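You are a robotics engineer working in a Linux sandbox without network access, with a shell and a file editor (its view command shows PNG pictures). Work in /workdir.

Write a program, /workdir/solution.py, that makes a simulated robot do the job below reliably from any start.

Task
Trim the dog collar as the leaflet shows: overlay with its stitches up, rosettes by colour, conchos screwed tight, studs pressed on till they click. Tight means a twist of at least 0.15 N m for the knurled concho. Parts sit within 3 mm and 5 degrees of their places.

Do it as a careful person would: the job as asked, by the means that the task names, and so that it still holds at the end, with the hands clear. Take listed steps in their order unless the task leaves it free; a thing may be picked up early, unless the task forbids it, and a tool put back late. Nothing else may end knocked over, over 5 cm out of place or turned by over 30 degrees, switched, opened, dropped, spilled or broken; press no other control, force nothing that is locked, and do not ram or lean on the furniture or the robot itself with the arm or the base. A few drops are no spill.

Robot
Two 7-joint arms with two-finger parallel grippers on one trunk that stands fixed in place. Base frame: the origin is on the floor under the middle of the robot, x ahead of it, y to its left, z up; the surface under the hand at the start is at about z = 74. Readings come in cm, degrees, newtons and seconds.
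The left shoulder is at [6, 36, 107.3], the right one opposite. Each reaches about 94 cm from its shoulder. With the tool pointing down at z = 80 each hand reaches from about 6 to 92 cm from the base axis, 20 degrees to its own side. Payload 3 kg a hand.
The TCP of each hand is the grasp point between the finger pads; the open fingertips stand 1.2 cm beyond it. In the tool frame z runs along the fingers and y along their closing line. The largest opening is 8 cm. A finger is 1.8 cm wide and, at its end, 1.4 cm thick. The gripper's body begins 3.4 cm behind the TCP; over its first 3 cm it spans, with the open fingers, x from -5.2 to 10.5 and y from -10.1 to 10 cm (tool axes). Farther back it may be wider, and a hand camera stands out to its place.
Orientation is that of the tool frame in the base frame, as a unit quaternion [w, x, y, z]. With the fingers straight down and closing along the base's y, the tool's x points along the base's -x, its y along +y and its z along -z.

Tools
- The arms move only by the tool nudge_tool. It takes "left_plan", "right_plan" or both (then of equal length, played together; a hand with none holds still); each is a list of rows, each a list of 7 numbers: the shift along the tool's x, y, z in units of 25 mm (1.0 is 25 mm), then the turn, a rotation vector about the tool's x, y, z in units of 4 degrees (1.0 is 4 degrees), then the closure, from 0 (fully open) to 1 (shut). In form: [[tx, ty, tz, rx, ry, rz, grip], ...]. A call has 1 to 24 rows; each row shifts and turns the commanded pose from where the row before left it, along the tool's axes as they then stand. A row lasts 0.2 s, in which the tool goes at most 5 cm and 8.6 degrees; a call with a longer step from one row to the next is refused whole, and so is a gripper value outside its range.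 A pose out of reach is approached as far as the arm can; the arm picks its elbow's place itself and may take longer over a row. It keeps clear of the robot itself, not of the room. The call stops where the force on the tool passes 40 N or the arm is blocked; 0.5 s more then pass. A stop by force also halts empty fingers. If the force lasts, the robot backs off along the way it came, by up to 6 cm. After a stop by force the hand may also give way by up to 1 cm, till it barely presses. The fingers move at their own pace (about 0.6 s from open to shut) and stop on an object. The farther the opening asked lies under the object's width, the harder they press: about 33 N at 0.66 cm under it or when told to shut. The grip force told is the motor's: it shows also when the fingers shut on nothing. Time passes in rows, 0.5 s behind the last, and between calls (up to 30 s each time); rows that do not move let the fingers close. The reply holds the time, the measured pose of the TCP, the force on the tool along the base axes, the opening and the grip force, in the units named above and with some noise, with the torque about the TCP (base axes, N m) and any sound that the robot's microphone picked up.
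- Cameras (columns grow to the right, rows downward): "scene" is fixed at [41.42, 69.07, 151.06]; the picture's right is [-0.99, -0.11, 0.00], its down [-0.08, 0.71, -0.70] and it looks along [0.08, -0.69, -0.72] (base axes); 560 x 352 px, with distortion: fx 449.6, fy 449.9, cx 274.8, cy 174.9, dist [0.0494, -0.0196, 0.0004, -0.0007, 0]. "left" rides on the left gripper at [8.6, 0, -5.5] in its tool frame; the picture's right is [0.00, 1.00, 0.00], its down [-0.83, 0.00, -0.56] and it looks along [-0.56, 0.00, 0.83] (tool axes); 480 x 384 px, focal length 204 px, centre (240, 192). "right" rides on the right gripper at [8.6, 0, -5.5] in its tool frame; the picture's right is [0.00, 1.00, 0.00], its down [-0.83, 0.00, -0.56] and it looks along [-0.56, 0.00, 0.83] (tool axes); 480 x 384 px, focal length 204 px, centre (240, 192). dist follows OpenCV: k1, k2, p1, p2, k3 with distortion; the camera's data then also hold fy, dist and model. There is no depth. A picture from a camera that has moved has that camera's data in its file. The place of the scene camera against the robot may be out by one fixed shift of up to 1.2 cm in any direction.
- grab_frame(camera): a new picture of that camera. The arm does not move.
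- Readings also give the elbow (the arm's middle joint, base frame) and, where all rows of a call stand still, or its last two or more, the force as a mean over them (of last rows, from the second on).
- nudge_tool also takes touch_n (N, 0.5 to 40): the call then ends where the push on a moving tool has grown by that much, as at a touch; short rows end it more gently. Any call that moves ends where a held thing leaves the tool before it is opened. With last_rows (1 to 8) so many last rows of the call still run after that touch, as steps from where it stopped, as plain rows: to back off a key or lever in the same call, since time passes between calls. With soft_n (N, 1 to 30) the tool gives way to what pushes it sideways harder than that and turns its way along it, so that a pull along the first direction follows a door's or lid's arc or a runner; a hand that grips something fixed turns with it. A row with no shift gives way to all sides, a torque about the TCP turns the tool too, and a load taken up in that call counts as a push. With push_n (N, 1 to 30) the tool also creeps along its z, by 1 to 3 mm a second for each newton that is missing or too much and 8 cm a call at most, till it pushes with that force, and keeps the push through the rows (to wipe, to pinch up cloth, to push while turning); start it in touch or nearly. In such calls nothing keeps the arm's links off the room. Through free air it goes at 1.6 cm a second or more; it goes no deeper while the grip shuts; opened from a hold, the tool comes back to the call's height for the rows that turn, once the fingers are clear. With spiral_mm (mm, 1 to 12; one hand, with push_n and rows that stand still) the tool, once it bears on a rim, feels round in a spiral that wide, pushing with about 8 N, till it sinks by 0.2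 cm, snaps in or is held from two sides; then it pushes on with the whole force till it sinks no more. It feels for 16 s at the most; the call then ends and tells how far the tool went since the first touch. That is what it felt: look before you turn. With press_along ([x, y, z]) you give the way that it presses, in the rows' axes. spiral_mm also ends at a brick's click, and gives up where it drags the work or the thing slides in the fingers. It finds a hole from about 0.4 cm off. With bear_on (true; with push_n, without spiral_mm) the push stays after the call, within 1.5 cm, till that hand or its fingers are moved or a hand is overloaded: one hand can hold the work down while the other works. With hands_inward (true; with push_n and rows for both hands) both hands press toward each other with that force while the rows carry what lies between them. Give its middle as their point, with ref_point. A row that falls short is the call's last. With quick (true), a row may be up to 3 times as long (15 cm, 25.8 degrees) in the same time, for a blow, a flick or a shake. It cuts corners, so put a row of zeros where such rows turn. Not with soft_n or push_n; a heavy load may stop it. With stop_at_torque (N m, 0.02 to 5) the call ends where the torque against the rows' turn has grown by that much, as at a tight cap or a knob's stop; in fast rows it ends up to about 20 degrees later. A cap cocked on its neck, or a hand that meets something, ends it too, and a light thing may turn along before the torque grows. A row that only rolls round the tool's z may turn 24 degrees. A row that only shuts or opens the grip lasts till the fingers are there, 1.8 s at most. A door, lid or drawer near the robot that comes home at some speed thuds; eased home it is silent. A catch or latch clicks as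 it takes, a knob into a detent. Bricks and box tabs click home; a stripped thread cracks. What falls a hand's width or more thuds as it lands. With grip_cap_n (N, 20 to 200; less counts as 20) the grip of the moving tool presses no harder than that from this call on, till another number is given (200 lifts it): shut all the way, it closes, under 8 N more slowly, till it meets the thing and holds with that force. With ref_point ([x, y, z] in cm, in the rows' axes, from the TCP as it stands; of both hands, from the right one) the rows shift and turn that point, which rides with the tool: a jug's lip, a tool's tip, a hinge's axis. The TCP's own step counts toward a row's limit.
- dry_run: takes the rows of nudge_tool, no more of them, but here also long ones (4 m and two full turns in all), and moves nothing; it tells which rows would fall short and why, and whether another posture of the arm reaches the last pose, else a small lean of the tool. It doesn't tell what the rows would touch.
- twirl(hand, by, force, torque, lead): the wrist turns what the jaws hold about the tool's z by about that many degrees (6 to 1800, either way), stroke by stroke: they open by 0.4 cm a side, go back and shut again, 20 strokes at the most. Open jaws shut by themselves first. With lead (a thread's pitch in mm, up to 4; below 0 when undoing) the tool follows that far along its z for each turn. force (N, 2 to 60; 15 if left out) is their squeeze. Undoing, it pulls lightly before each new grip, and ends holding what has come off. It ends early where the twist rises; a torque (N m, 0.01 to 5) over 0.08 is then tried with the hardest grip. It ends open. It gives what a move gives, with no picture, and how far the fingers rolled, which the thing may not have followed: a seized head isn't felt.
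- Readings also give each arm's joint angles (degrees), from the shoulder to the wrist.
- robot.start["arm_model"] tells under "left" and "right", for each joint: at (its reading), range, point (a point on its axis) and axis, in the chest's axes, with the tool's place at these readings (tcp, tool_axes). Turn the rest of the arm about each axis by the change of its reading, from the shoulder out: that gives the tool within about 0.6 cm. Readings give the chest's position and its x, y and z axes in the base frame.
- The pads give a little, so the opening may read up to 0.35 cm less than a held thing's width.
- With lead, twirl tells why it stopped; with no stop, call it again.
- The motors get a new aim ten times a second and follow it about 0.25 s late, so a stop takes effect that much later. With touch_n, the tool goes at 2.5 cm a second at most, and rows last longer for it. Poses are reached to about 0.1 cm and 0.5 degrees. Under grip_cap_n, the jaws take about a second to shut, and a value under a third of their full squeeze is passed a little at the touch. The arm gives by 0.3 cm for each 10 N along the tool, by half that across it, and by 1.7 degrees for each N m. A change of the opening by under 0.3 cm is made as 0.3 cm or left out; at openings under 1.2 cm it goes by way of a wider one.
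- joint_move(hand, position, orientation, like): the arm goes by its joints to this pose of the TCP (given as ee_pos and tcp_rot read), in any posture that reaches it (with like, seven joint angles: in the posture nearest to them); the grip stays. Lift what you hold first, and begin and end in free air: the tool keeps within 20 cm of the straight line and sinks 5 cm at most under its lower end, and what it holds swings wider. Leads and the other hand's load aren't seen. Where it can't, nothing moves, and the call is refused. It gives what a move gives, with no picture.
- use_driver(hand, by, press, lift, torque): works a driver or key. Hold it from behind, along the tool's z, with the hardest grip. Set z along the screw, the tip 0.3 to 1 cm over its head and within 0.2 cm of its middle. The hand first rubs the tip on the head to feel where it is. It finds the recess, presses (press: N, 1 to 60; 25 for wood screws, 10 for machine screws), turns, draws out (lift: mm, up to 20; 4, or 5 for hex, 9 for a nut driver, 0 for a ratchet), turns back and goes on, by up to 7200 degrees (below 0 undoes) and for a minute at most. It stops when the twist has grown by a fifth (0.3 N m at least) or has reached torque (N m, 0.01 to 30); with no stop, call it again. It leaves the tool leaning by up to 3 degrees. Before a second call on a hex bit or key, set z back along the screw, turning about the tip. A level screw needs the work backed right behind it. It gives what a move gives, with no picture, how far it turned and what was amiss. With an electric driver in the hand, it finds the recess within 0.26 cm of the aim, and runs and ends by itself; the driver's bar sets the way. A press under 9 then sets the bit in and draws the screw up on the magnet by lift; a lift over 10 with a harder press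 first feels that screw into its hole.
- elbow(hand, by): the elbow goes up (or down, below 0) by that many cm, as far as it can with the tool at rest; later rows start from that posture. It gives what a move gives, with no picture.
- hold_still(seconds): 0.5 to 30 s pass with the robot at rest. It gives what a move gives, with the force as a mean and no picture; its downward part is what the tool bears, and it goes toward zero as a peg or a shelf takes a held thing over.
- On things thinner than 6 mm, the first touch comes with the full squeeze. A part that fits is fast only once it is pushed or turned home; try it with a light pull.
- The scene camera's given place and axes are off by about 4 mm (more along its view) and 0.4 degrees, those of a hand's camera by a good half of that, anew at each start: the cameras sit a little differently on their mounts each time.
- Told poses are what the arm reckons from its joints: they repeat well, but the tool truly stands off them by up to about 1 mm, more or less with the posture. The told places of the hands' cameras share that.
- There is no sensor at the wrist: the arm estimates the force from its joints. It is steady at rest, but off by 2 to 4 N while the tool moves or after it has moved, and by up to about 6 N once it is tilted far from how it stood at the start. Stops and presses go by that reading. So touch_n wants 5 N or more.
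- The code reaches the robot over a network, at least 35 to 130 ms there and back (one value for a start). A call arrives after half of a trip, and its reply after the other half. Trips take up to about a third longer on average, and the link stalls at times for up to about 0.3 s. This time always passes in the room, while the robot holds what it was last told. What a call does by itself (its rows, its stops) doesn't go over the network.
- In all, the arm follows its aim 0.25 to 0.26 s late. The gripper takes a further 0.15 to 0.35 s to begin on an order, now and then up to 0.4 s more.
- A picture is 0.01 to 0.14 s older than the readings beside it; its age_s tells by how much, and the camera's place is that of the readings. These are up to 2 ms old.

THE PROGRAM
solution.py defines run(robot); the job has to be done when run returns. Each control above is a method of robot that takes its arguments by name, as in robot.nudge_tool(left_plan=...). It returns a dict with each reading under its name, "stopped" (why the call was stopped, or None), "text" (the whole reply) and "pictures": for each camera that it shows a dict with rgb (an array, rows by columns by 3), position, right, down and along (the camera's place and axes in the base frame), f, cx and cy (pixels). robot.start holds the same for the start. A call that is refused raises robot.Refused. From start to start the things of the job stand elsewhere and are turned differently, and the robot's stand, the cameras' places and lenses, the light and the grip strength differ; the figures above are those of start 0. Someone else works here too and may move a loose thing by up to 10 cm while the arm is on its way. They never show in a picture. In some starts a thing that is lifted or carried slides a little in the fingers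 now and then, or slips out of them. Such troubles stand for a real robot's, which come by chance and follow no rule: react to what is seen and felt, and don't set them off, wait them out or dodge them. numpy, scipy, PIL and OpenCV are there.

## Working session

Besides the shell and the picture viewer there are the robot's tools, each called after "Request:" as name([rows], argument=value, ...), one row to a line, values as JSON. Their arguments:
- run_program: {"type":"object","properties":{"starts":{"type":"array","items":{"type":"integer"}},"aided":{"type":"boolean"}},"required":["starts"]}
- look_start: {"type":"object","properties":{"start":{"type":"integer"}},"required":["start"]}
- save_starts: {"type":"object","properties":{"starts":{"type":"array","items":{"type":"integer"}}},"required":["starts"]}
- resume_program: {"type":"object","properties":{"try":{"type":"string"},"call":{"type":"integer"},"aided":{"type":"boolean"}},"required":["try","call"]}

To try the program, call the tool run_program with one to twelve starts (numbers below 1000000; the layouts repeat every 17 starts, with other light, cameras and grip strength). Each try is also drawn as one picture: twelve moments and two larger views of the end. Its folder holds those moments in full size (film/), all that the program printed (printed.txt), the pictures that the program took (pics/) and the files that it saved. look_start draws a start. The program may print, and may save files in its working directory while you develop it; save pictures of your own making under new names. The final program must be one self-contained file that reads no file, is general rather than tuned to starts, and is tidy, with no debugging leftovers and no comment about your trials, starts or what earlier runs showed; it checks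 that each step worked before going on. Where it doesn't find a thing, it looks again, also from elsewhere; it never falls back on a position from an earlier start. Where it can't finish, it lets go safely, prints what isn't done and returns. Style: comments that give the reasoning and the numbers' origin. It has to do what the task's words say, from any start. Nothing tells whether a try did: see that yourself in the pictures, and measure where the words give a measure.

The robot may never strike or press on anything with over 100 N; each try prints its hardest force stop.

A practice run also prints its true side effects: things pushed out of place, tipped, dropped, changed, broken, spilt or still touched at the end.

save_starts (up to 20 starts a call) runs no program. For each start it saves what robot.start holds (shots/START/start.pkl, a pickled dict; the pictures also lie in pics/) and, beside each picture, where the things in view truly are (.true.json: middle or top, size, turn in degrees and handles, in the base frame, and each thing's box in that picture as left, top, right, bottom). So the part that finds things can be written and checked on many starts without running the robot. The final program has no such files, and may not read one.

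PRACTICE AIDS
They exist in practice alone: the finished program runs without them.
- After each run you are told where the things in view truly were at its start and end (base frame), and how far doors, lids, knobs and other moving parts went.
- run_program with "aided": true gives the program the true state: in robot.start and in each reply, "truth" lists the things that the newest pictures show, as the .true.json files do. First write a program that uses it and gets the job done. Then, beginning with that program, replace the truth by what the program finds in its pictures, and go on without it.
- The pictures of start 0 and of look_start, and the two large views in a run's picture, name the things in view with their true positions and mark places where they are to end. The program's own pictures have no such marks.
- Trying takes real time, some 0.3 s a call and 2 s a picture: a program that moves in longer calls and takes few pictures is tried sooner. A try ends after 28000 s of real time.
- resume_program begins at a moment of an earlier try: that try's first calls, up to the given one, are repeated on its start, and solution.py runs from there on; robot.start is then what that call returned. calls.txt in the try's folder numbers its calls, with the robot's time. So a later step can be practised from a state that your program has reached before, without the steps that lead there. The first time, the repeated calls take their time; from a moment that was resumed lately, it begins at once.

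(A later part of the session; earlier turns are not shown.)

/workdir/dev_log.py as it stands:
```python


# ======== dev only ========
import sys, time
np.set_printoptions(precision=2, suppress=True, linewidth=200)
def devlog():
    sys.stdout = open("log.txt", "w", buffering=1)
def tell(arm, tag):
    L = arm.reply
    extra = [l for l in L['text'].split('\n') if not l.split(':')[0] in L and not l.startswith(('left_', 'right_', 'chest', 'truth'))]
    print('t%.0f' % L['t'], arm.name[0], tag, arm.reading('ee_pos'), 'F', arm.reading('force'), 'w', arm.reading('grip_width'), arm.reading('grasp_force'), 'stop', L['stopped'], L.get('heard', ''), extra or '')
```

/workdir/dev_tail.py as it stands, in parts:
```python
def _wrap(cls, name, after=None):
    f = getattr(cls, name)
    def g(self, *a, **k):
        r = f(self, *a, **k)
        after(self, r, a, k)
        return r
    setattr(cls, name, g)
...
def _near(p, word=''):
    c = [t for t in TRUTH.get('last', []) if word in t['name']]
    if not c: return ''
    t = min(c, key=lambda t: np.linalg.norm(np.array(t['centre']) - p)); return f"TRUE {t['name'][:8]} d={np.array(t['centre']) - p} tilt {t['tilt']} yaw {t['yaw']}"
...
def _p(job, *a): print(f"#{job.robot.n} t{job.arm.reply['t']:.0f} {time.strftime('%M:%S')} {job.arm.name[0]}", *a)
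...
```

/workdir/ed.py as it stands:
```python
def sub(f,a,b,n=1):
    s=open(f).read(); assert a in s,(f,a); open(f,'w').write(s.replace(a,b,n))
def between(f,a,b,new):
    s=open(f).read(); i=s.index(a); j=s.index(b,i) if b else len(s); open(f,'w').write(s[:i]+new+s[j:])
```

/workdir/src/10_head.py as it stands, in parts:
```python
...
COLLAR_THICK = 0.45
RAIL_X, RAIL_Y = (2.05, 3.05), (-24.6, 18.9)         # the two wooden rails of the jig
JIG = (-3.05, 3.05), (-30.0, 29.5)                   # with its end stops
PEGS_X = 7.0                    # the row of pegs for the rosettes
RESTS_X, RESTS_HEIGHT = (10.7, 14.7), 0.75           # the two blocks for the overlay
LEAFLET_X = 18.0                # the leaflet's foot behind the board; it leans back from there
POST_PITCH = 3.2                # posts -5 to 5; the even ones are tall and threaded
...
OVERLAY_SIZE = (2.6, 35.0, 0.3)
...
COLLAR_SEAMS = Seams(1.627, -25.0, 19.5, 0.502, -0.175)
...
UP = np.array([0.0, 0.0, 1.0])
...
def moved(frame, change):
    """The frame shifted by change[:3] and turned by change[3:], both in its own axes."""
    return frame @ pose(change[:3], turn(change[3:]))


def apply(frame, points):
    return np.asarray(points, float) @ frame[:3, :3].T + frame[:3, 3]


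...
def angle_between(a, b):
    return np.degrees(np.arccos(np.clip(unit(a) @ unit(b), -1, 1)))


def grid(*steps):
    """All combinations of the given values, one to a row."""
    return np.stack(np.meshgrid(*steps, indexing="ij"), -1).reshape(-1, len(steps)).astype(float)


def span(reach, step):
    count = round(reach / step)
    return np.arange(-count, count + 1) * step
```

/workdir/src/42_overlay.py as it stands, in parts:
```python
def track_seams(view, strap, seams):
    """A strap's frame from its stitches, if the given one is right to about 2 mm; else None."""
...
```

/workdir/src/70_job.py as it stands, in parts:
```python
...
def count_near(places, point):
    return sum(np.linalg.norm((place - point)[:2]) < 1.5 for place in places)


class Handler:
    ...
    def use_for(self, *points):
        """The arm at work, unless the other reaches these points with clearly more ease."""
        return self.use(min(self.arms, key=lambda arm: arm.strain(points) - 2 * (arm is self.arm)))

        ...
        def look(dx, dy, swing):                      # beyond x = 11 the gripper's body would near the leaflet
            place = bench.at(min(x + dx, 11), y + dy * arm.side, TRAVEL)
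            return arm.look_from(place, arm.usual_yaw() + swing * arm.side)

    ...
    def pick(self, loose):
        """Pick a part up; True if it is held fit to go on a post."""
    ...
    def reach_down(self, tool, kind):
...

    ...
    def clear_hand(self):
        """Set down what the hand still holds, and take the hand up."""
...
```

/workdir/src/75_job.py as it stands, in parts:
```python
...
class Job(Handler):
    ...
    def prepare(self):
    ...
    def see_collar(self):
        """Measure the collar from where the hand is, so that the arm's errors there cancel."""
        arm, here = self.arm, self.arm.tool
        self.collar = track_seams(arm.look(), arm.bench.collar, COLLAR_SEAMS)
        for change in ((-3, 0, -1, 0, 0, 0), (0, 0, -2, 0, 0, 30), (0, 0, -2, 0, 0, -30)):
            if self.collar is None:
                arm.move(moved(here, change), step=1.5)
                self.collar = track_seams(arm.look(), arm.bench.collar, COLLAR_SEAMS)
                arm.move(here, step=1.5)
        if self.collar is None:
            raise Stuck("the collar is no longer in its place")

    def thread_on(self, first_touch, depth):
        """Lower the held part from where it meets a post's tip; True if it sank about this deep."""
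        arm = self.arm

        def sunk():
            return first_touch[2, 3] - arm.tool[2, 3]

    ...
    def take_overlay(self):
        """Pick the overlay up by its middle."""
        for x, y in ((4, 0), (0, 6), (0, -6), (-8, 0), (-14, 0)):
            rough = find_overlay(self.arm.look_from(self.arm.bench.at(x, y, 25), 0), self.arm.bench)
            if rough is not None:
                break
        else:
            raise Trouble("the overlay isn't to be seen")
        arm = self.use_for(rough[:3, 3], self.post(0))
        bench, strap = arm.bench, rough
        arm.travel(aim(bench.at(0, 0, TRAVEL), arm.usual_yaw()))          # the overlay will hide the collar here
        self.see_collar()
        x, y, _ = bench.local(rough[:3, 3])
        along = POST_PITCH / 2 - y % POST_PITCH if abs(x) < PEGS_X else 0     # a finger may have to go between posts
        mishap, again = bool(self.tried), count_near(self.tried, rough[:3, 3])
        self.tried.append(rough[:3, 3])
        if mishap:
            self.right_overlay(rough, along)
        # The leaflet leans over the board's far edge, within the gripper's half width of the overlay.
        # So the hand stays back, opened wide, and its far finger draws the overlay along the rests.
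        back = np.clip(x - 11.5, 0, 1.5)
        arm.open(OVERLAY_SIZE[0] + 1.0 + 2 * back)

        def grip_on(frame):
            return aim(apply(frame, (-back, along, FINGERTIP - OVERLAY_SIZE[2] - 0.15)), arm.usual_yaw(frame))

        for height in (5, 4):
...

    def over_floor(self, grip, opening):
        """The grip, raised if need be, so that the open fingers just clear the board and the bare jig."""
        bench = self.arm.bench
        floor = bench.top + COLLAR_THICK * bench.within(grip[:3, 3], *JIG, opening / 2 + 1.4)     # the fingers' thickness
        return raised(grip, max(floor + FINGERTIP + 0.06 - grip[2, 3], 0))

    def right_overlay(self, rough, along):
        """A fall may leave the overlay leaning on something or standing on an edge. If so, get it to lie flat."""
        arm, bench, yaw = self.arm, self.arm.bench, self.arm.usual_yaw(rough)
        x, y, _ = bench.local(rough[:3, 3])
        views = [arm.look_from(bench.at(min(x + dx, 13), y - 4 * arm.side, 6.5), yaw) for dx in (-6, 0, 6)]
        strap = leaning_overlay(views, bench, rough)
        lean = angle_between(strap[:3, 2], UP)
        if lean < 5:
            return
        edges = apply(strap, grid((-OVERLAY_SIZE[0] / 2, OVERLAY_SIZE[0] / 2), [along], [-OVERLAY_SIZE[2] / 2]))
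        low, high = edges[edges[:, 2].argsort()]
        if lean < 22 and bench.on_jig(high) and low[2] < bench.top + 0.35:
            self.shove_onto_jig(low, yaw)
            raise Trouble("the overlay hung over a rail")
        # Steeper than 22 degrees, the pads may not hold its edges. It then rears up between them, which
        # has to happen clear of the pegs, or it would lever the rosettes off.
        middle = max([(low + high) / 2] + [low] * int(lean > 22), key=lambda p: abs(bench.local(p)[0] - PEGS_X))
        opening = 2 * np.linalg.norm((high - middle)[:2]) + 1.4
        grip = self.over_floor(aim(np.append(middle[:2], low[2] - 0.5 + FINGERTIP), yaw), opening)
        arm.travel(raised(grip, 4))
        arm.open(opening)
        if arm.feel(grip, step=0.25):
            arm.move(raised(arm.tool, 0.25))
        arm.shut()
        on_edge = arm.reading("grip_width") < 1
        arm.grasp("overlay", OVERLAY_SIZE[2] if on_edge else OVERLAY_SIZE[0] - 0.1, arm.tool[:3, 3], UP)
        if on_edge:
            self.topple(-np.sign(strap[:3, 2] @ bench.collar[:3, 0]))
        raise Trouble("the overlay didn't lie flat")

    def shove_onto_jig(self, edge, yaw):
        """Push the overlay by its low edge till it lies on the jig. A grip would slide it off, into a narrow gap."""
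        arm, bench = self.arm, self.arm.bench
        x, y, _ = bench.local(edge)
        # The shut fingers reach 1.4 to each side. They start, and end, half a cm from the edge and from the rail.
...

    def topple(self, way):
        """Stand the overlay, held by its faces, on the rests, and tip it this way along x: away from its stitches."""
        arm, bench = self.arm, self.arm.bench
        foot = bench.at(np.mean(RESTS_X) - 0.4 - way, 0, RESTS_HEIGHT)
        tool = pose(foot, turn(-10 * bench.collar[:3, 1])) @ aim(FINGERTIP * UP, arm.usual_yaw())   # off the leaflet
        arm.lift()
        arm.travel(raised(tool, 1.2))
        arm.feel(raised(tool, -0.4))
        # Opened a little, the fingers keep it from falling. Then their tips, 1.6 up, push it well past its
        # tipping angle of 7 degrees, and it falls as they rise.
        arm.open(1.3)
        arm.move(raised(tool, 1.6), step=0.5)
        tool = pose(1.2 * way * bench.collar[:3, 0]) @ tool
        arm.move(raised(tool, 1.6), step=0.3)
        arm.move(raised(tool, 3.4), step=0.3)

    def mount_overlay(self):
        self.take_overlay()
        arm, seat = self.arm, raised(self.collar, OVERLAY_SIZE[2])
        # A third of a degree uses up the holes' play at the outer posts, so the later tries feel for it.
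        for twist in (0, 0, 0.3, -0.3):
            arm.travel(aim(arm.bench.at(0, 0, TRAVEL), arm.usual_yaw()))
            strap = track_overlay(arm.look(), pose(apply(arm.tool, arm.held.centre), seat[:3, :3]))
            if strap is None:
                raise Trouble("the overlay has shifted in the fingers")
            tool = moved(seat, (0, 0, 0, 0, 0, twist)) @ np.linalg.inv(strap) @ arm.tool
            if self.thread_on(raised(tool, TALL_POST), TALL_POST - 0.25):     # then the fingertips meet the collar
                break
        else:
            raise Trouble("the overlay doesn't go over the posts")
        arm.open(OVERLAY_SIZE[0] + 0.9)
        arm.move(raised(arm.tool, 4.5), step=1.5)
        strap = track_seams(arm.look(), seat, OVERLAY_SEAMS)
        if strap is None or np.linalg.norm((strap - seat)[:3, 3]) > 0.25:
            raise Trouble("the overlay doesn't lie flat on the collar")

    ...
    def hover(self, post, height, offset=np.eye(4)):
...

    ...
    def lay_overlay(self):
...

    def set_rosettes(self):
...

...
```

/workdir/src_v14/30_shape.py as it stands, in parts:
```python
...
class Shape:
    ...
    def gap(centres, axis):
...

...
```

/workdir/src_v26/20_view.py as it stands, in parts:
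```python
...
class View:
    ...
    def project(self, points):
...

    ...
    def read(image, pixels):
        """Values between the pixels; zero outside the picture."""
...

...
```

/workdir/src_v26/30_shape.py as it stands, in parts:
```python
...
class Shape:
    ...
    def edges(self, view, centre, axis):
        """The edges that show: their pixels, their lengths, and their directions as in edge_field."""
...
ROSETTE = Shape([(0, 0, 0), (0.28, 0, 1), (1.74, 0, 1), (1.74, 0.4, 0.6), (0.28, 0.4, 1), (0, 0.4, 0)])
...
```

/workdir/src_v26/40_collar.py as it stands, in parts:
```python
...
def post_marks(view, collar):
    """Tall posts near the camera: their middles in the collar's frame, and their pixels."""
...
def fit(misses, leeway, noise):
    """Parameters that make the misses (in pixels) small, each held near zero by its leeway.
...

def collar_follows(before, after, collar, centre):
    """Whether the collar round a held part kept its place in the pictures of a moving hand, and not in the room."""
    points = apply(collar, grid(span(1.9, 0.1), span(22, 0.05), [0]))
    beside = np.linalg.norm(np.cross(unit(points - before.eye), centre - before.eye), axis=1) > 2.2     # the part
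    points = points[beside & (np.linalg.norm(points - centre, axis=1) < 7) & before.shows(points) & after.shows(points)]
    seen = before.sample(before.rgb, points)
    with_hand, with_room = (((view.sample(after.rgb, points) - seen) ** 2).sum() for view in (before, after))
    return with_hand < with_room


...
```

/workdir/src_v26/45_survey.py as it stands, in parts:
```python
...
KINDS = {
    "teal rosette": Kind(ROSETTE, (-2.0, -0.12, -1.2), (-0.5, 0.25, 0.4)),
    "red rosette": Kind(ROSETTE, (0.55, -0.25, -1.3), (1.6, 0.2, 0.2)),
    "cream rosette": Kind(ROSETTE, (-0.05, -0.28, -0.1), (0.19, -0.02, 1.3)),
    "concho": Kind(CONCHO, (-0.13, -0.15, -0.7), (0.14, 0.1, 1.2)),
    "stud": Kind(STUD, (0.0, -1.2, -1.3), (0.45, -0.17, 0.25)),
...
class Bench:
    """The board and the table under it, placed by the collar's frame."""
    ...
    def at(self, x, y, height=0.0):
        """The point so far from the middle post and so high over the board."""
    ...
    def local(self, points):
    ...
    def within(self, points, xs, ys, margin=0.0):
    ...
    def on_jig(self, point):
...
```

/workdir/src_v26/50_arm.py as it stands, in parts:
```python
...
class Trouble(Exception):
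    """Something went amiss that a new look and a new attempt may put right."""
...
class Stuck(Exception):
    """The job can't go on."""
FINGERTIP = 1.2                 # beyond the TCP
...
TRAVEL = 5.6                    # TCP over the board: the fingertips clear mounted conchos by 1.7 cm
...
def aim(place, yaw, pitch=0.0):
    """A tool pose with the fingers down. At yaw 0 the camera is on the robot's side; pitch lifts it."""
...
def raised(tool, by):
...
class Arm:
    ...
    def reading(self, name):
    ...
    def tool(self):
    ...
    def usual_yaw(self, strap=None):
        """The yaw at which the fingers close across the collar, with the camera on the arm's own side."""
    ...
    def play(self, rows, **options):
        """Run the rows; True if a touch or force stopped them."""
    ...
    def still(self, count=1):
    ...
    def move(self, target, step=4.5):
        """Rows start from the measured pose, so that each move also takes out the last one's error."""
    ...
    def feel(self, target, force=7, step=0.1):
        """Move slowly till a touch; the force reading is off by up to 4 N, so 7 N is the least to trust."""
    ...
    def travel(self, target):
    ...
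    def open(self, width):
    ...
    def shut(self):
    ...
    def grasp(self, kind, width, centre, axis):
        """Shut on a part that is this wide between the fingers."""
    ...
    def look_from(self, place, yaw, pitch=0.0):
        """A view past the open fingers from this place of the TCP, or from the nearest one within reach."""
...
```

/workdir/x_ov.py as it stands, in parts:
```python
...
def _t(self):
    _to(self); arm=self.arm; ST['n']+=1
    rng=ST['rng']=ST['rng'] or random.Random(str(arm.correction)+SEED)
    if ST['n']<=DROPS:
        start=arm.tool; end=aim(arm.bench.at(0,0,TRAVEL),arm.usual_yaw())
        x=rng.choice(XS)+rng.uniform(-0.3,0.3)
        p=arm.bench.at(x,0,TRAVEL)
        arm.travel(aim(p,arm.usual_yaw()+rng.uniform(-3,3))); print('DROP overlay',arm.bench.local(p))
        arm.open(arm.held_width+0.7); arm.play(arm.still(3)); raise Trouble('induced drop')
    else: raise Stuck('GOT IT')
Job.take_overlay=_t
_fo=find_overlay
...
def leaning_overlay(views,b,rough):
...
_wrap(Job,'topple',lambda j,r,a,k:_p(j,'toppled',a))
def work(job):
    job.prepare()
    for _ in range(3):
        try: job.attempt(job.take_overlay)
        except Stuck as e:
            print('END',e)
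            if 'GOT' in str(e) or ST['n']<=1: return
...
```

```bash
cd /workdir && cat > /tmp/fix.py <<'E'
from ed import sub, between
sub('src/10_head.py', '''PEGS_X = 7.0                    # the row of pegs for the rosettes
''', '')
sub('src/40_collar.py', '''def collar_follows(''', '''def track_posts(view, collar):
    """The collar's frame from its bare tall posts, if the given one is right to about a cm."""
    points, pixels = post_marks(view, collar)
    leeway = [1, 1, 0.001, 0.001, 0.001, 1]
    return moved(collar, fit(lambda c: view.project(apply(moved(collar, c), points)) - pixels, leeway, 1.0)[0])


def collar_follows(''')
sub('src/75_job.py', '''        if self.collar is None:
            raise Stuck("the collar is no longer in its place")
''', '''        if self.collar is None:
            self.follow_board()

    def follow_board(self):
        """The board lies loose on the table, and a push can slide it. The posts tell where to."""
        view, before = self.arm.look(), self.arm.bench.collar
        self.collar = track_seams(view, track_posts(view, before), COLLAR_SEAMS)
        if self.collar is None:
            raise Stuck("the collar is no longer in its place")
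        shift = raised(self.collar, before[2, 3] - self.collar[2, 3]) @ np.linalg.inv(before)
        for arm in self.arms:
            arm.bench = Bench(shift @ arm.bench.collar)
''')
sub('src/75_job.py', '''        bench, strap = arm.bench, rough
        arm.travel(aim(bench.at(0, 0, TRAVEL), arm.usual_yaw()))          # the overlay will hide the collar here
        self.see_collar()
        x, y, _ = bench.local(rough[:3, 3])
        along = POST_PITCH / 2 - y % POST_PITCH if abs(x) < PEGS_X else 0     # a finger may have to go between posts
        mishap, again = bool(self.tried), count_near(self.tried, rough[:3, 3])
        self.tried.append(rough[:3, 3])
        if mishap:
            self.right_overlay(rough, along)
''', '''        self.hover(0, TRAVEL - COLLAR_THICK)                              # the overlay will hide the collar here
        strap, (x, y, _) = rough, arm.bench.local(rough[:3, 3])
        along = POST_PITCH / 2 - y % POST_PITCH if abs(x) < 4.5 else 0    # by the collar, the fingers go between posts
        again = count_near(self.tried, rough[:3, 3])                      # an earlier look found it at the same place
        if self.tried:
            self.right_overlay(rough, along)
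        self.tried.append(rough[:3, 3])
''')
between('src/75_job.py', '    def over_floor(', '    def topple(', '''    def over_floor(self, grip, opening):
        """The grip, raised if need be, so that the open fingers, 1.4 thick, just clear the board and the bare jig."""
        bench = self.arm.bench
        floor = bench.top + COLLAR_THICK * bench.within(grip[:3, 3], *JIG, opening / 2 + 1.4)
        return raised(grip, max(floor + FINGERTIP + 0.06 - grip[2, 3], 0))

    def right_overlay(self, rough, along):
        """A fall may leave the overlay leaning on something or standing on an edge. If so, get it to lie flat."""
        arm, bench, yaw = self.arm, self.arm.bench, self.arm.usual_yaw(rough)
        x, y, _ = bench.local(rough[:3, 3])
        views = [arm.look_from(bench.at(min(x + dx, 13), y - 4 * arm.side, 6.5), yaw) for dx in (-6, 0, 6)]
        strap = leaning_overlay(views, bench, rough)
        lean = angle_between(strap[:3, 2], UP)
        if lean < 5:
            return
        face = apply(strap, grid(span(OVERLAY_SIZE[0] / 2, 0.1), [along], [0]))
        face = face[face[:, 2].argsort()]
        if lean < 20 and bench.within(face[-1], *JIG, 0.3) and face[0, 2] < bench.top + COLLAR_THICK + 0.05:
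            self.shove_onto_jig(face[0], yaw)
            raise Trouble("the overlay hung over a rail")
        # Centred on what the fingertips get at, the grip doesn't wedge the overlay against a rail or the rests.
        opening = np.linalg.norm((face[-1] - face[0])[:2]) + 1.6
        grip = self.over_floor(aim(np.append(face.mean(0)[:2], face[0, 2] - 0.6 + FINGERTIP), yaw), opening)
        grip[:2, 3] = face[face[:, 2] >= min(grip[2, 3] - FINGERTIP, face[-1, 2])].mean(0)[:2]
        arm.travel(raised(grip, 4))
        arm.open(opening)
        if arm.feel(grip, step=0.25):
            arm.move(raised(arm.tool, 0.25))
        # Up to some 20 degrees the pads hold its edges. Any steeper, it rears up between them, which takes a moment.
        arm.shut()
        arm.play(arm.still(5))
        reared = arm.reading("grip_width") < 1
        arm.grasp("overlay", OVERLAY_SIZE[2] if reared else OVERLAY_SIZE[0] - 0.1, arm.tool[:3, 3], UP)
        if reared:
            self.topple(-np.sign(strap[:3, 2] @ bench.collar[:3, 0]))
        raise Trouble("the overlay didn't lie flat")

    def shove_onto_jig(self, edge, yaw):
        """Push the overlay by its low edge till it lies on the jig. A grip would slide it off, into a narrow gap."""
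        arm, bench = self.arm, self.arm.bench
        x, y, _ = bench.local(edge)
        # The shut fingers start half a cm from that edge, and end as far from the rail.
        start, end = (aim(bench.at(np.sign(x) * (at + 1.9), y, FINGERTIP + 0.08), yaw) for at in (abs(x), RAIL_X[1]))
        arm.travel(raised(start, 3.2))
        arm.shut()
        self.reach_down(start, "overlay")
        arm.feel(end, step=0.25)

''')
sub('src/75_job.py', '''    def mount_overlay(self):
        self.take_overlay()
''', '''    def clear_collar(self):
        """A falling overlay can flick rosettes onto the collar. They have to go before the overlay is laid."""
        strays = [part for part in self.loose if KINDS[part.kind].shape is ROSETTE
                  and self.arm.bench.on_jig(part.centre) and not count_near(self.mistaken, part.centre)]
        for part in strays:
            self.clear_hand()
            self.use_for(part.centre)
            self.pick(part)
        if strays:
            raise Trouble("a rosette lay in the overlay's way")

    def mount_overlay(self):
        self.take_overlay()
        self.clear_collar()
''')
E
PYTHONPATH=. python3 /tmp/fix.py; awk 'length>120{print FILENAME": "FNR}' src/*.py
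python3 - <<'E'
s=open('/workdir/x_ov.py').read()
s=s.replace("    else: raise Stuck('GOT IT')\n","")
s=s[:s.index('def work(job)')]+'''_wrap(Job,'follow_board',lambda j,r,a,k:_p(j,'followed',j.arm.bench.collar[:3,3]))
_os=off_square
def off_square(v,c,y):
    r=_os(v,c,y); print('   off %.1f'%r,_near(c,'rosette')); return r
def work(job):
    job.prepare(); job.lay_overlay(); job.set_rosettes()
SEED='b'; DROPS=1; XS=[3.5,3.9,4.5,5.2,5.9,6.7,7.5,8.3,9.0]
'''
open('/workdir/x_ov.py','w').write(s)
E
./build.sh x_ov.py
```

```text
(no output)
```

```bash
cd /workdir && ls && cat build.sh && wc -l src/*.py && cat x_ov.py
```

```text
base0.py
build.sh
cal.pkl
cases.pkl
dat.py
dev_log.py
dev_tail.py
devv.py
ed.py
ev.sh
exp1.py
final_a.py.txt
final_b.py.txt
final_c.py.txt
lg.sh
loc1.pkl
loc2.pkl
mont.py
pics
q1.py
rd.py
rows.pkl
runs
shots
sm.sh
solution.py
src
src_v14
src_v18
src_v21
src_v24
src_v25
src_v26
start0
t_b.py
t_cal.py
t_e.py
t_end.py
t_f.py
t_g.py
t_h.py
t_h2.py
t_j.py
t_k.py
t_k2.py
t_l.py
t_m.py
t_mid.py
t_mid2.py
t_mid3.py
t_mid4.py
t_o.py
t_o2.py
t_p.py
t_pet.py
t_pet2.py
t_pet3.py
t_q.py
t_r.py
t_rest.py
t_s.py
t_u.py
t_u2.py
t_v.py
t_w.py
t_x.py
t_y.py
t_z.py
twin.pkl
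twin2.pkl
view
vis.py
x_c.py
x_look.py
x_ov.py
x_print.py
x_reach.py
x_ro.py
x_sq.py
xa.py
xb.py
xd.py
xs.py
xs2.py
#!/bin/bash
cd /workdir; cat src/[1-7]*.py dev_log.py dev_tail.py $1 > solution.py; python3 -c "import solution"
   85 src/10_head.py
   82 src/20_view.py
  191 src/30_shape.py
  137 src/40_collar.py
  110 src/42_overlay.py
  118 src/45_survey.py
   39 src/47_leaflet.py
  224 src/50_arm.py
  124 src/60_grasp.py
  273 src/70_job.py
  415 src/75_job.py
   12 src/80_run.py
 1810 total
import random
ST=dict(n=0,rng=None)
_to=Job.take_overlay
def _t(self):
    _to(self); arm=self.arm; ST['n']+=1
    rng=ST['rng']=ST['rng'] or random.Random(str(arm.correction)+SEED)
    if ST['n']<=DROPS:
        start=arm.tool; end=aim(arm.bench.at(0,0,TRAVEL),arm.usual_yaw())
        x=rng.choice(XS)+rng.uniform(-0.3,0.3)
        p=arm.bench.at(x,0,TRAVEL)
        arm.travel(aim(p,arm.usual_yaw()+rng.uniform(-3,3))); print('DROP overlay',arm.bench.local(p))
        arm.open(arm.held_width+0.7); arm.play(arm.still(3)); raise Trouble('induced drop')
Job.take_overlay=_t
_fo=find_overlay
def find_overlay(v,b):
    r=_fo(v,b); print('find',None if r is None else (b.local(r[:3,3]),round(float(heading(r[:3,0])),1)),_near(b.at(0,0),'overlay'),
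        'ros',[np.round(np.array(t['centre'])-b.at(0,0),1).tolist() for t in TRUTH['last'] if 'rosette' in t['name'] and abs(t['centre'][2]-76.4)+abs(t['centre'][0]-b.at(7,0)[0])>0.4]); return r
_lo=leaning_overlay
def leaning_overlay(views,b,rough):
    r=_lo(views,b,rough); other=moved(r@pose(-0.3*UP),(0,0,0,0,180,0))
    print('section #%d'%TRUTH['pic'],apply(r,(0,0,-0.15))-b.at(0,0),'roll %.0f'%np.degrees(np.arctan2(r[0,2],r[2,2])),'marks',[[len(stitch_marks(v,f,OVERLAY_SEAMS)[0]) if (v.eye-f[:3,3])@f[:3,2]>0 else '-' for v in views] for f in (r,other)],_near(b.at(0,0),'overlay')); return r
_wrap(Job,'topple',lambda j,r,a,k:_p(j,'toppled',a))
_wrap(Job,'follow_board',lambda j,r,a,k:_p(j,'followed',j.arm.bench.collar[:3,3]))
_os=off_square
def off_square(v,c,y):
    r=_os(v,c,y); print('   off %.1f'%r,_near(c,'rosette')); return r
def work(job):
    job.prepare(); job.lay_overlay(); job.set_rosettes()
SEED='b'; DROPS=1; XS=[3.5,3.9,4.5,5.2,5.9,6.7,7.5,8.3,9.0]
```

```bash
cd /workdir && cat src/70_job.py
```

```text
# ---------------------------------------------------------------- handling the loose parts
# Where to look for parts from: the TCP in the collar's frame and its height over the board.
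LOOKOUTS = {"right": (-12, -13, 18), "left": (-12, 16, 18), "far": (3, 0, 25),
            "left end": (-12, 28, 20), "right end": (-12, -28, 20), "near": (-14, 2, 24),
            "far left": (2, 22, 18), "far right": (2, -22, 18)}
SURE, FAINT = 0.35, 0.22        # likeness: parts give 0.3 to 1.9, bare ground under 0.1, clutter up to 0.3


def count_near(places, point):
    return sum(np.linalg.norm((place - point)[:2]) < 1.5 for place in places)


class Handler:
    """Knows what lies where, and gets a wanted part upright into a hand. One arm works at a time."""

    def __init__(self, robot):
        self.robot = robot
        self.arms = [Arm(robot, "left"), Arm(robot, "right")]
        self.arm = None             # the one at work; the other waits aside
        self.wanted = None          # the kind of part that is being fetched
        self.loose = []             # parts seen lying about
        self.mounted = []           # parts on the collar: lifting one could lift the collar with it
        self.caught = []            # places where a part that seemed loose hung on a post
        self.pegs = []              # that rosettes were taken from
        self.tried = []             # places where a part was to be taken
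        self.mistaken = []          # places where a close look found none
        self.astray = False         # whether a part may have got onto the jig

    def use(self, arm):
        for other in self.arms:
            if other is not arm and self.arm in (None, other):
                other.park()
        self.arm = arm
        return arm

    def use_for(self, *points):
        """The arm at work, unless the other reaches these points with clearly more ease."""
        return self.use(min(self.arms, key=lambda arm: arm.strain(points) - 2 * (arm is self.arm)))

    def post(self, number, height=0.0, collar=None):
        return apply(self.arm.bench.collar if collar is None else collar, (0, number * POST_PITCH, height))

    # ------------------------------------------------------------ knowing what lies where
    def survey(self, place):
        """Look down from this place, and take over what shows in place of what was thought to lie there."""
        arm = self.arm if self.arm.stretch(place) < REACH + 4 else self.use_for(place)
        view, bench, seen = arm.look_from(place, 0), arm.bench, []

        def apart(part, place, radius):
            return np.linalg.norm((part.centre - place)[:2]) > max(KINDS[part.kind].shape.radius, radius) + 0.4

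        def rank(part):                               # a rosette's peg looks like a stud, but not the other way round
            return part.likeness + 2 * (KINDS[part.kind].shape is ROSETTE and part.likeness > 0.45)

        parts = [part for part in spot(view, bench) if part.kind != "stud" or not bench.on_jig(part.centre)]
        if self.wanted in ("concho", "stud"):         # studs only in their turn: bare tall posts are as yellow
            parts += metal_on_jig(view, bench, self.wanted)
        for part in sorted(parts, key=rank, reverse=True):
            metal = KINDS[part.kind].shape is not ROSETTE
            # The far half's rests and pegs mimic metal parts, and so do the rails between the rosettes.
            if metal and bench.local(part.centre)[0] > (RAIL_X[1] if self.astray else -RAIL_X[1]):
                part = part._replace(likeness=0.6 * part.likeness)
            # The jig's posts, eyelets and buckle pass for parts, so there it takes more, and the ends are left out.
            room, enough = ((((-5, 5), (-18, 21)), SURE) if bench.on_jig(part.centre) else
                            (((TABLE_X, BOARD_X[1]), BOARD_Y), FAINT))
            # Mounted parts stand higher than loose ones, so they seem to lie farther along the line of sight.
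            known = [view.on_level(view.project(o.place), part.centre[2]) for o in self.mounted + self.pegs * metal]
            if (part.likeness > enough and bench.within(part.centre, *room)
                    and all(apart(part, place, 0.7 if bench.on_jig(place) else 1.0) for place in known)
                    and all(apart(part, p.centre, KINDS[p.kind].shape.radius) for p in seen)):
                seen.append(part)
        around = grid((-2, 2), (-2, 2), [0])
        self.loose = seen + [old for old in self.loose if all(apart(old, new.centre, 1.1) for new in seen) and not
                             (view.shows(old.centre + around).all() and unit(old.centre - view.eye)[2] < -0.7)]

    def obstacles(self):
        parts = [Obstacle(p.centre, KINDS[p.kind].shape.radius + 0.2, p.centre[2] + 1.0) for p in self.loose
                 if p.likeness > SURE or p.likeness > FAINT and self.arm.bench.local(p.centre)[0] < 0]
        posts = [Obstacle(self.post(n), 0.3, self.post(n, SHORT_POST if n % 2 else TALL_POST)[2]) for n in range(-5, 6)]
        return parts + posts + self.mounted + self.pegs

    def free_spots(self, near):
        """Places on the board's open near half, well away from its edges and from all parts, the best first."""
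        arm, obstacles = self.arm, self.obstacles()

        def cost(spot):
            room = min(np.linalg.norm((spot - o.place)[:2]) - o.radius for o in obstacles)
            return np.linalg.norm((spot - near)[:2]) + 20 * max(5 - room, 0) + 10 * arm.strain([spot])

        return sorted((arm.bench.at(x, y) for x, y in grid(np.arange(-13.5, -7, 1.5), span(30, 1.5))), key=cost)

    def choose(self, kind, target):
        """The part of this kind to take next: an easy one first, and looking about unless one is sure."""
        def sure(part):
            return part.kind == kind and part.likeness > SURE and not count_near(self.mistaken, part.centre)

        def effort(part):
            awkward = not self.arm.bench.within(part.centre, BOARD_X, BOARD_Y, -1)
            # One that has failed waits till its neighbours are gone; not so on the jig, where it's in the way.
            failures = count_near(self.tried, part.centre) // 2 * (not self.arm.bench.on_jig(part.centre))
            failures += count_near(self.mistaken, part.centre)
            return (np.linalg.norm(part.centre - target) + 40 * awkward + 100 * failures
                    + 1000 * max(SURE - part.likeness, 0) + 50 * (part.likeness < SURE))

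        self.wanted = kind
        first = {ROSETTE: "far", CONCHO: "left", STUD: "right"}[KINDS[kind].shape]
        for lookout in sorted(LOOKOUTS, key=lambda name: name != first):
            if any(map(sure, self.loose)):
                break
            self.survey(self.arm.bench.at(*LOOKOUTS[lookout]))
        self.astray |= not any(map(sure, self.loose))
        parts = [part for part in self.loose if part.kind == kind]
        if not parts:
            raise Trouble(f"no {kind} is to be found")
        return min(parts, key=effort)

    def inspect(self, loose):
        """Look at the part from close by; its pose, and the views."""
        arm, bench, shape = self.arm, self.arm.bench, KINDS[loose.kind].shape
        self.loose = [part for part in self.loose if part is not loose]
        self.tried.append(loose.centre)
        x, y, _ = bench.local(loose.centre)

        def look(dx, dy, swing):                      # beyond x = 11 the gripper's body would near the leaflet
            place = bench.at(min(x + dx, 11), y + dy * arm.side, TRAVEL)
            return arm.look_from(place, arm.usual_yaw() + swing * arm.side)

        # The camera stands 8.6 out from the fingers: the first view is nearly from above.
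        views = [look(0, -6.5, 0), look(-4, -2, 0), look(4, -2, 0)]
        part = locate(shape, views, loose.centre, bench.ground)
        if abs(self.settled(shape, part).axis[2]) < 1 or part.axis[2] < 0 and shape is not ROSETTE:
            # Which end is which, and how far it tilts, shows only from all round.
            more = [look(0, 0, swing) for swing in (-85, 85, 150)]
            views += [view for view in more if not bench.hides(view, part.centre)]
            part = locate(shape, views, loose.centre, bench.ground)
        fixed = [o for o in self.mounted + self.pegs * (shape is not ROSETTE) if o.top + 0.25 > part.centre[2]]
        if (sorted(likeness(shape, view, part) for view in views)[-2] < FAINT
                or any(np.linalg.norm((part.centre - o.place)[:2]) < 1.0 for o in fixed)
                or not any(has_colour(view, bench, loose.kind, part.centre[None])[0] for view in views)):
            self.mistaken.append(loose.centre)
            raise Trouble(f"no loose {loose.kind} lies where one was seen")
        return self.settled(shape, part), views

    def settled(self, shape, part):
        """The part as it has to lie: flat if nearly so, and on the ground if close to it."""
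        axis = -part.axis if shape is ROSETTE and part.axis[2] < 0 else part.axis
        if abs(axis[2]) > np.cos(np.radians(LEVEL)):
            axis = UP * np.sign(axis[2])
            resting = self.arm.bench.ground(part.centre, 0) + shape.height / 2
            if abs(part.centre[2] - resting) < 0.3:
                return Found(np.append(part.centre[:2], resting), axis, part.score)
        return Found(part.centre, axis, part.score)

    # ------------------------------------------------------------ picking up and putting down
    def pick(self, loose):
        """Pick a part up; True if it is held fit to go on a post."""
        arm, shape = self.arm, KINDS[loose.kind].shape
        part, views = self.inspect(loose)
        around = [o for o in self.obstacles() if 0.5 < np.linalg.norm((o.place - part.centre)[:2]) < 16]  # not under it
        grip = next((g for g in islice(grips(arm, shape, part, around), 40) if arm.can_reach(g.tool)), None)
        if grip is None or arm.bench.on_jig(part.centre) and count_near(self.tried, part.centre) % 3 == 0:
            self.rake(shape, part, around)
            raise Trouble(f"the fingers find no room at the {loose.kind}")
        # A last look from right above the grip, as things may be moved while the arm is on its way.
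        arm.travel(raised(grip.tool, 3.6))
        arm.open(grip.opening)
        last, better = arm.look(), part
        if not arm.bench.hides(last, part.centre):
            better = self.settled(shape, refine(shape, views + [last], part, turning=abs(part.axis[2]) < 1))
            if likeness(shape, last, better, share=1) < 0.15:
                raise Trouble(f"the {loose.kind} is gone from its place")
        self.reach_down(pose(grip.tool[:3, 3] + better.centre - part.centre, grip.tool[:3, :3]), loose.kind)
        arm.grasp(loose.kind, grip.width, better.centre, better.axis)
        if arm.bench.on_jig(better.centre) and self.hangs_on_post():
            arm.let_go()
            self.caught.append(better.centre)
            raise Trouble(f"the {loose.kind} is on a post already")
        arm.lift()
        if shape is ROSETTE and better.centre[2] > arm.bench.top + 0.8 and not arm.bench.on_jig(better.centre):
            self.pegs.append(Obstacle(better.centre, 1.0, better.centre[2] + 0.6))
        # Held deeper than this, the fingertips would meet the collar before the part is on its post.
        return angle_between(arm.held.axis, -UP) < 3 and arm.held.centre[2] > 0.5

    def hangs_on_post(self):
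        """Whether the held part has caught on a post, as a concho does with its first thread.

        The collar is too light to feel. So lift by less than the rails' height, and set it back if it comes along.
        """
        arm, low = self.arm, self.arm.tool
        before = arm.look()
        for _ in range(2):                            # the first move may only take the push off
            arm.move(raised(low, 0.35), step=0.2)
        if not collar_follows(before, arm.look(), arm.bench.collar, apply(low, arm.held.centre)):
            return False
        arm.feel(raised(low, -0.1))
        return True

    def rake(self, shape, part, obstacles):
        """Move a part out of a nook where the fingers can't get at it. One on the table is too near its edge."""
        arm = self.arm
        for tool, shift in islice(strokes(arm, shape, part, obstacles), 40):
            if arm.bench.within(part.centre, BOARD_X, BOARD_Y) and arm.can_reach(tool):
                arm.travel(raised(tool, 3.2))
                arm.shut()
                arm.move(raised(tool, 1.6), step=1)
                arm.feel(tool, step=0.15)
                arm.feel(shift @ arm.tool, force=12, step=0.25)           # the force tells if the part jams
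                return

    def reach_down(self, tool, kind):
        arm = self.arm
        arm.move(raised(tool, 2.2), step=2)
        if arm.feel(raised(tool, 0.6), step=0.3) or (arm.feel(tool, step=0.2) and arm.tool[2, 3] > tool[2, 3] + 0.25):
            raise Trouble(f"the fingers met something at the {kind}")

    def resting_poses(self, near):
        """Poses that set the held part on the board, those that leave it nearest to upright first.

        The hand always leans away from the robot, where the wrist has room to bend. So a part that
        tilts away from the camera is set down with its top towards the robot, right for the next grip.
        """
        arm, held = self.arm, self.arm.held
        shape = KINDS[held.kind].shape
        lean = 0 if held.axis[1] else np.degrees(np.arctan2(held.axis[0], -held.axis[2]))     # were the hand upright
        lean += 360 * (lean < -140)
        now = np.degrees(np.arcsin(arm.tool[2, 0]))
        way, limit = (1, LEAN_UP) if lean > 0 else (-1, LEAN_DOWN)
        yaw = arm.yaw_of(arm.tool) if abs(lean) < LEVEL else arm.usual_yaw() + 90 * way * arm.side
        outline, obstacles = hand_points(arm.held_width + 1), self.obstacles()
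        for most, spot in product(range(limit, -1, -4), self.free_spots(near)[:80]):
            tool = aim(spot, yaw, now + way * turn_to_rest(way * (lean - now), most - way * now))
            tool[:3, 3] += shape.underside(tool[:3, :3] @ held.axis) * UP - tool[:3, :3] @ held.centre
            tool = raised(tool, max(spot[2] - apply(tool, outline)[:, 2].min(), 0))     # a finger may land first
            if headroom(apply(tool, outline[outline[:, 2] < -3]), arm.bench, obstacles, 0.8) > 0.05 and arm.suits(tool):
                yield tool

    def put_down(self, near):
        arm, held = self.arm, self.arm.held
        if held.kind == "overlay":
            tool = aim(arm.bench.at(RESTS_X[0] + 1.1, 0, RESTS_HEIGHT + FINGERTIP), arm.usual_yaw())
        else:
            tool = next(filter(arm.can_reach, islice(self.resting_poses(near), 40)), held.origin)
        arm.travel(raised(tool, 1.0))
        arm.feel(raised(tool, -0.7))
        arm.open(arm.held_width + 0.9)
        if held.kind != "overlay":
            self.loose.append(Loose(held.kind, apply(arm.tool, held.centre), 2.0))
        arm.play(arm.still(3))
        arm.move(raised(arm.tool, 2.0), step=0.6)

    def fetch(self, kind, target):
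        """Get an upright part of this kind into the hand of an arm that reaches the target."""
        for _ in range(6):
            loose = self.choose(kind, target)
            both = min(max(arm.stretch(loose.centre), arm.stretch(target)) for arm in self.arms) <= REACH
            arm = self.use_for(loose.centre, target) if both else self.use_for(loose.centre)
            ready = self.pick(loose)
            if ready and arm.stretch(target) <= REACH + 1:
                return
            self.put_down(arm.bench.at(-11, 0) if ready else loose.centre)
        raise Trouble(f"the {kind} won't stand upright")

    def clear_hand(self):
        """Set down what the hand still holds, and take the hand up."""
        arm = self.arm
        if arm.held:
            arm.lift()
            self.put_down(arm.tool[:3, 3])
        arm.let_go()
        arm.move(raised(arm.tool, 2), step=1)
        arm.straighten()
```

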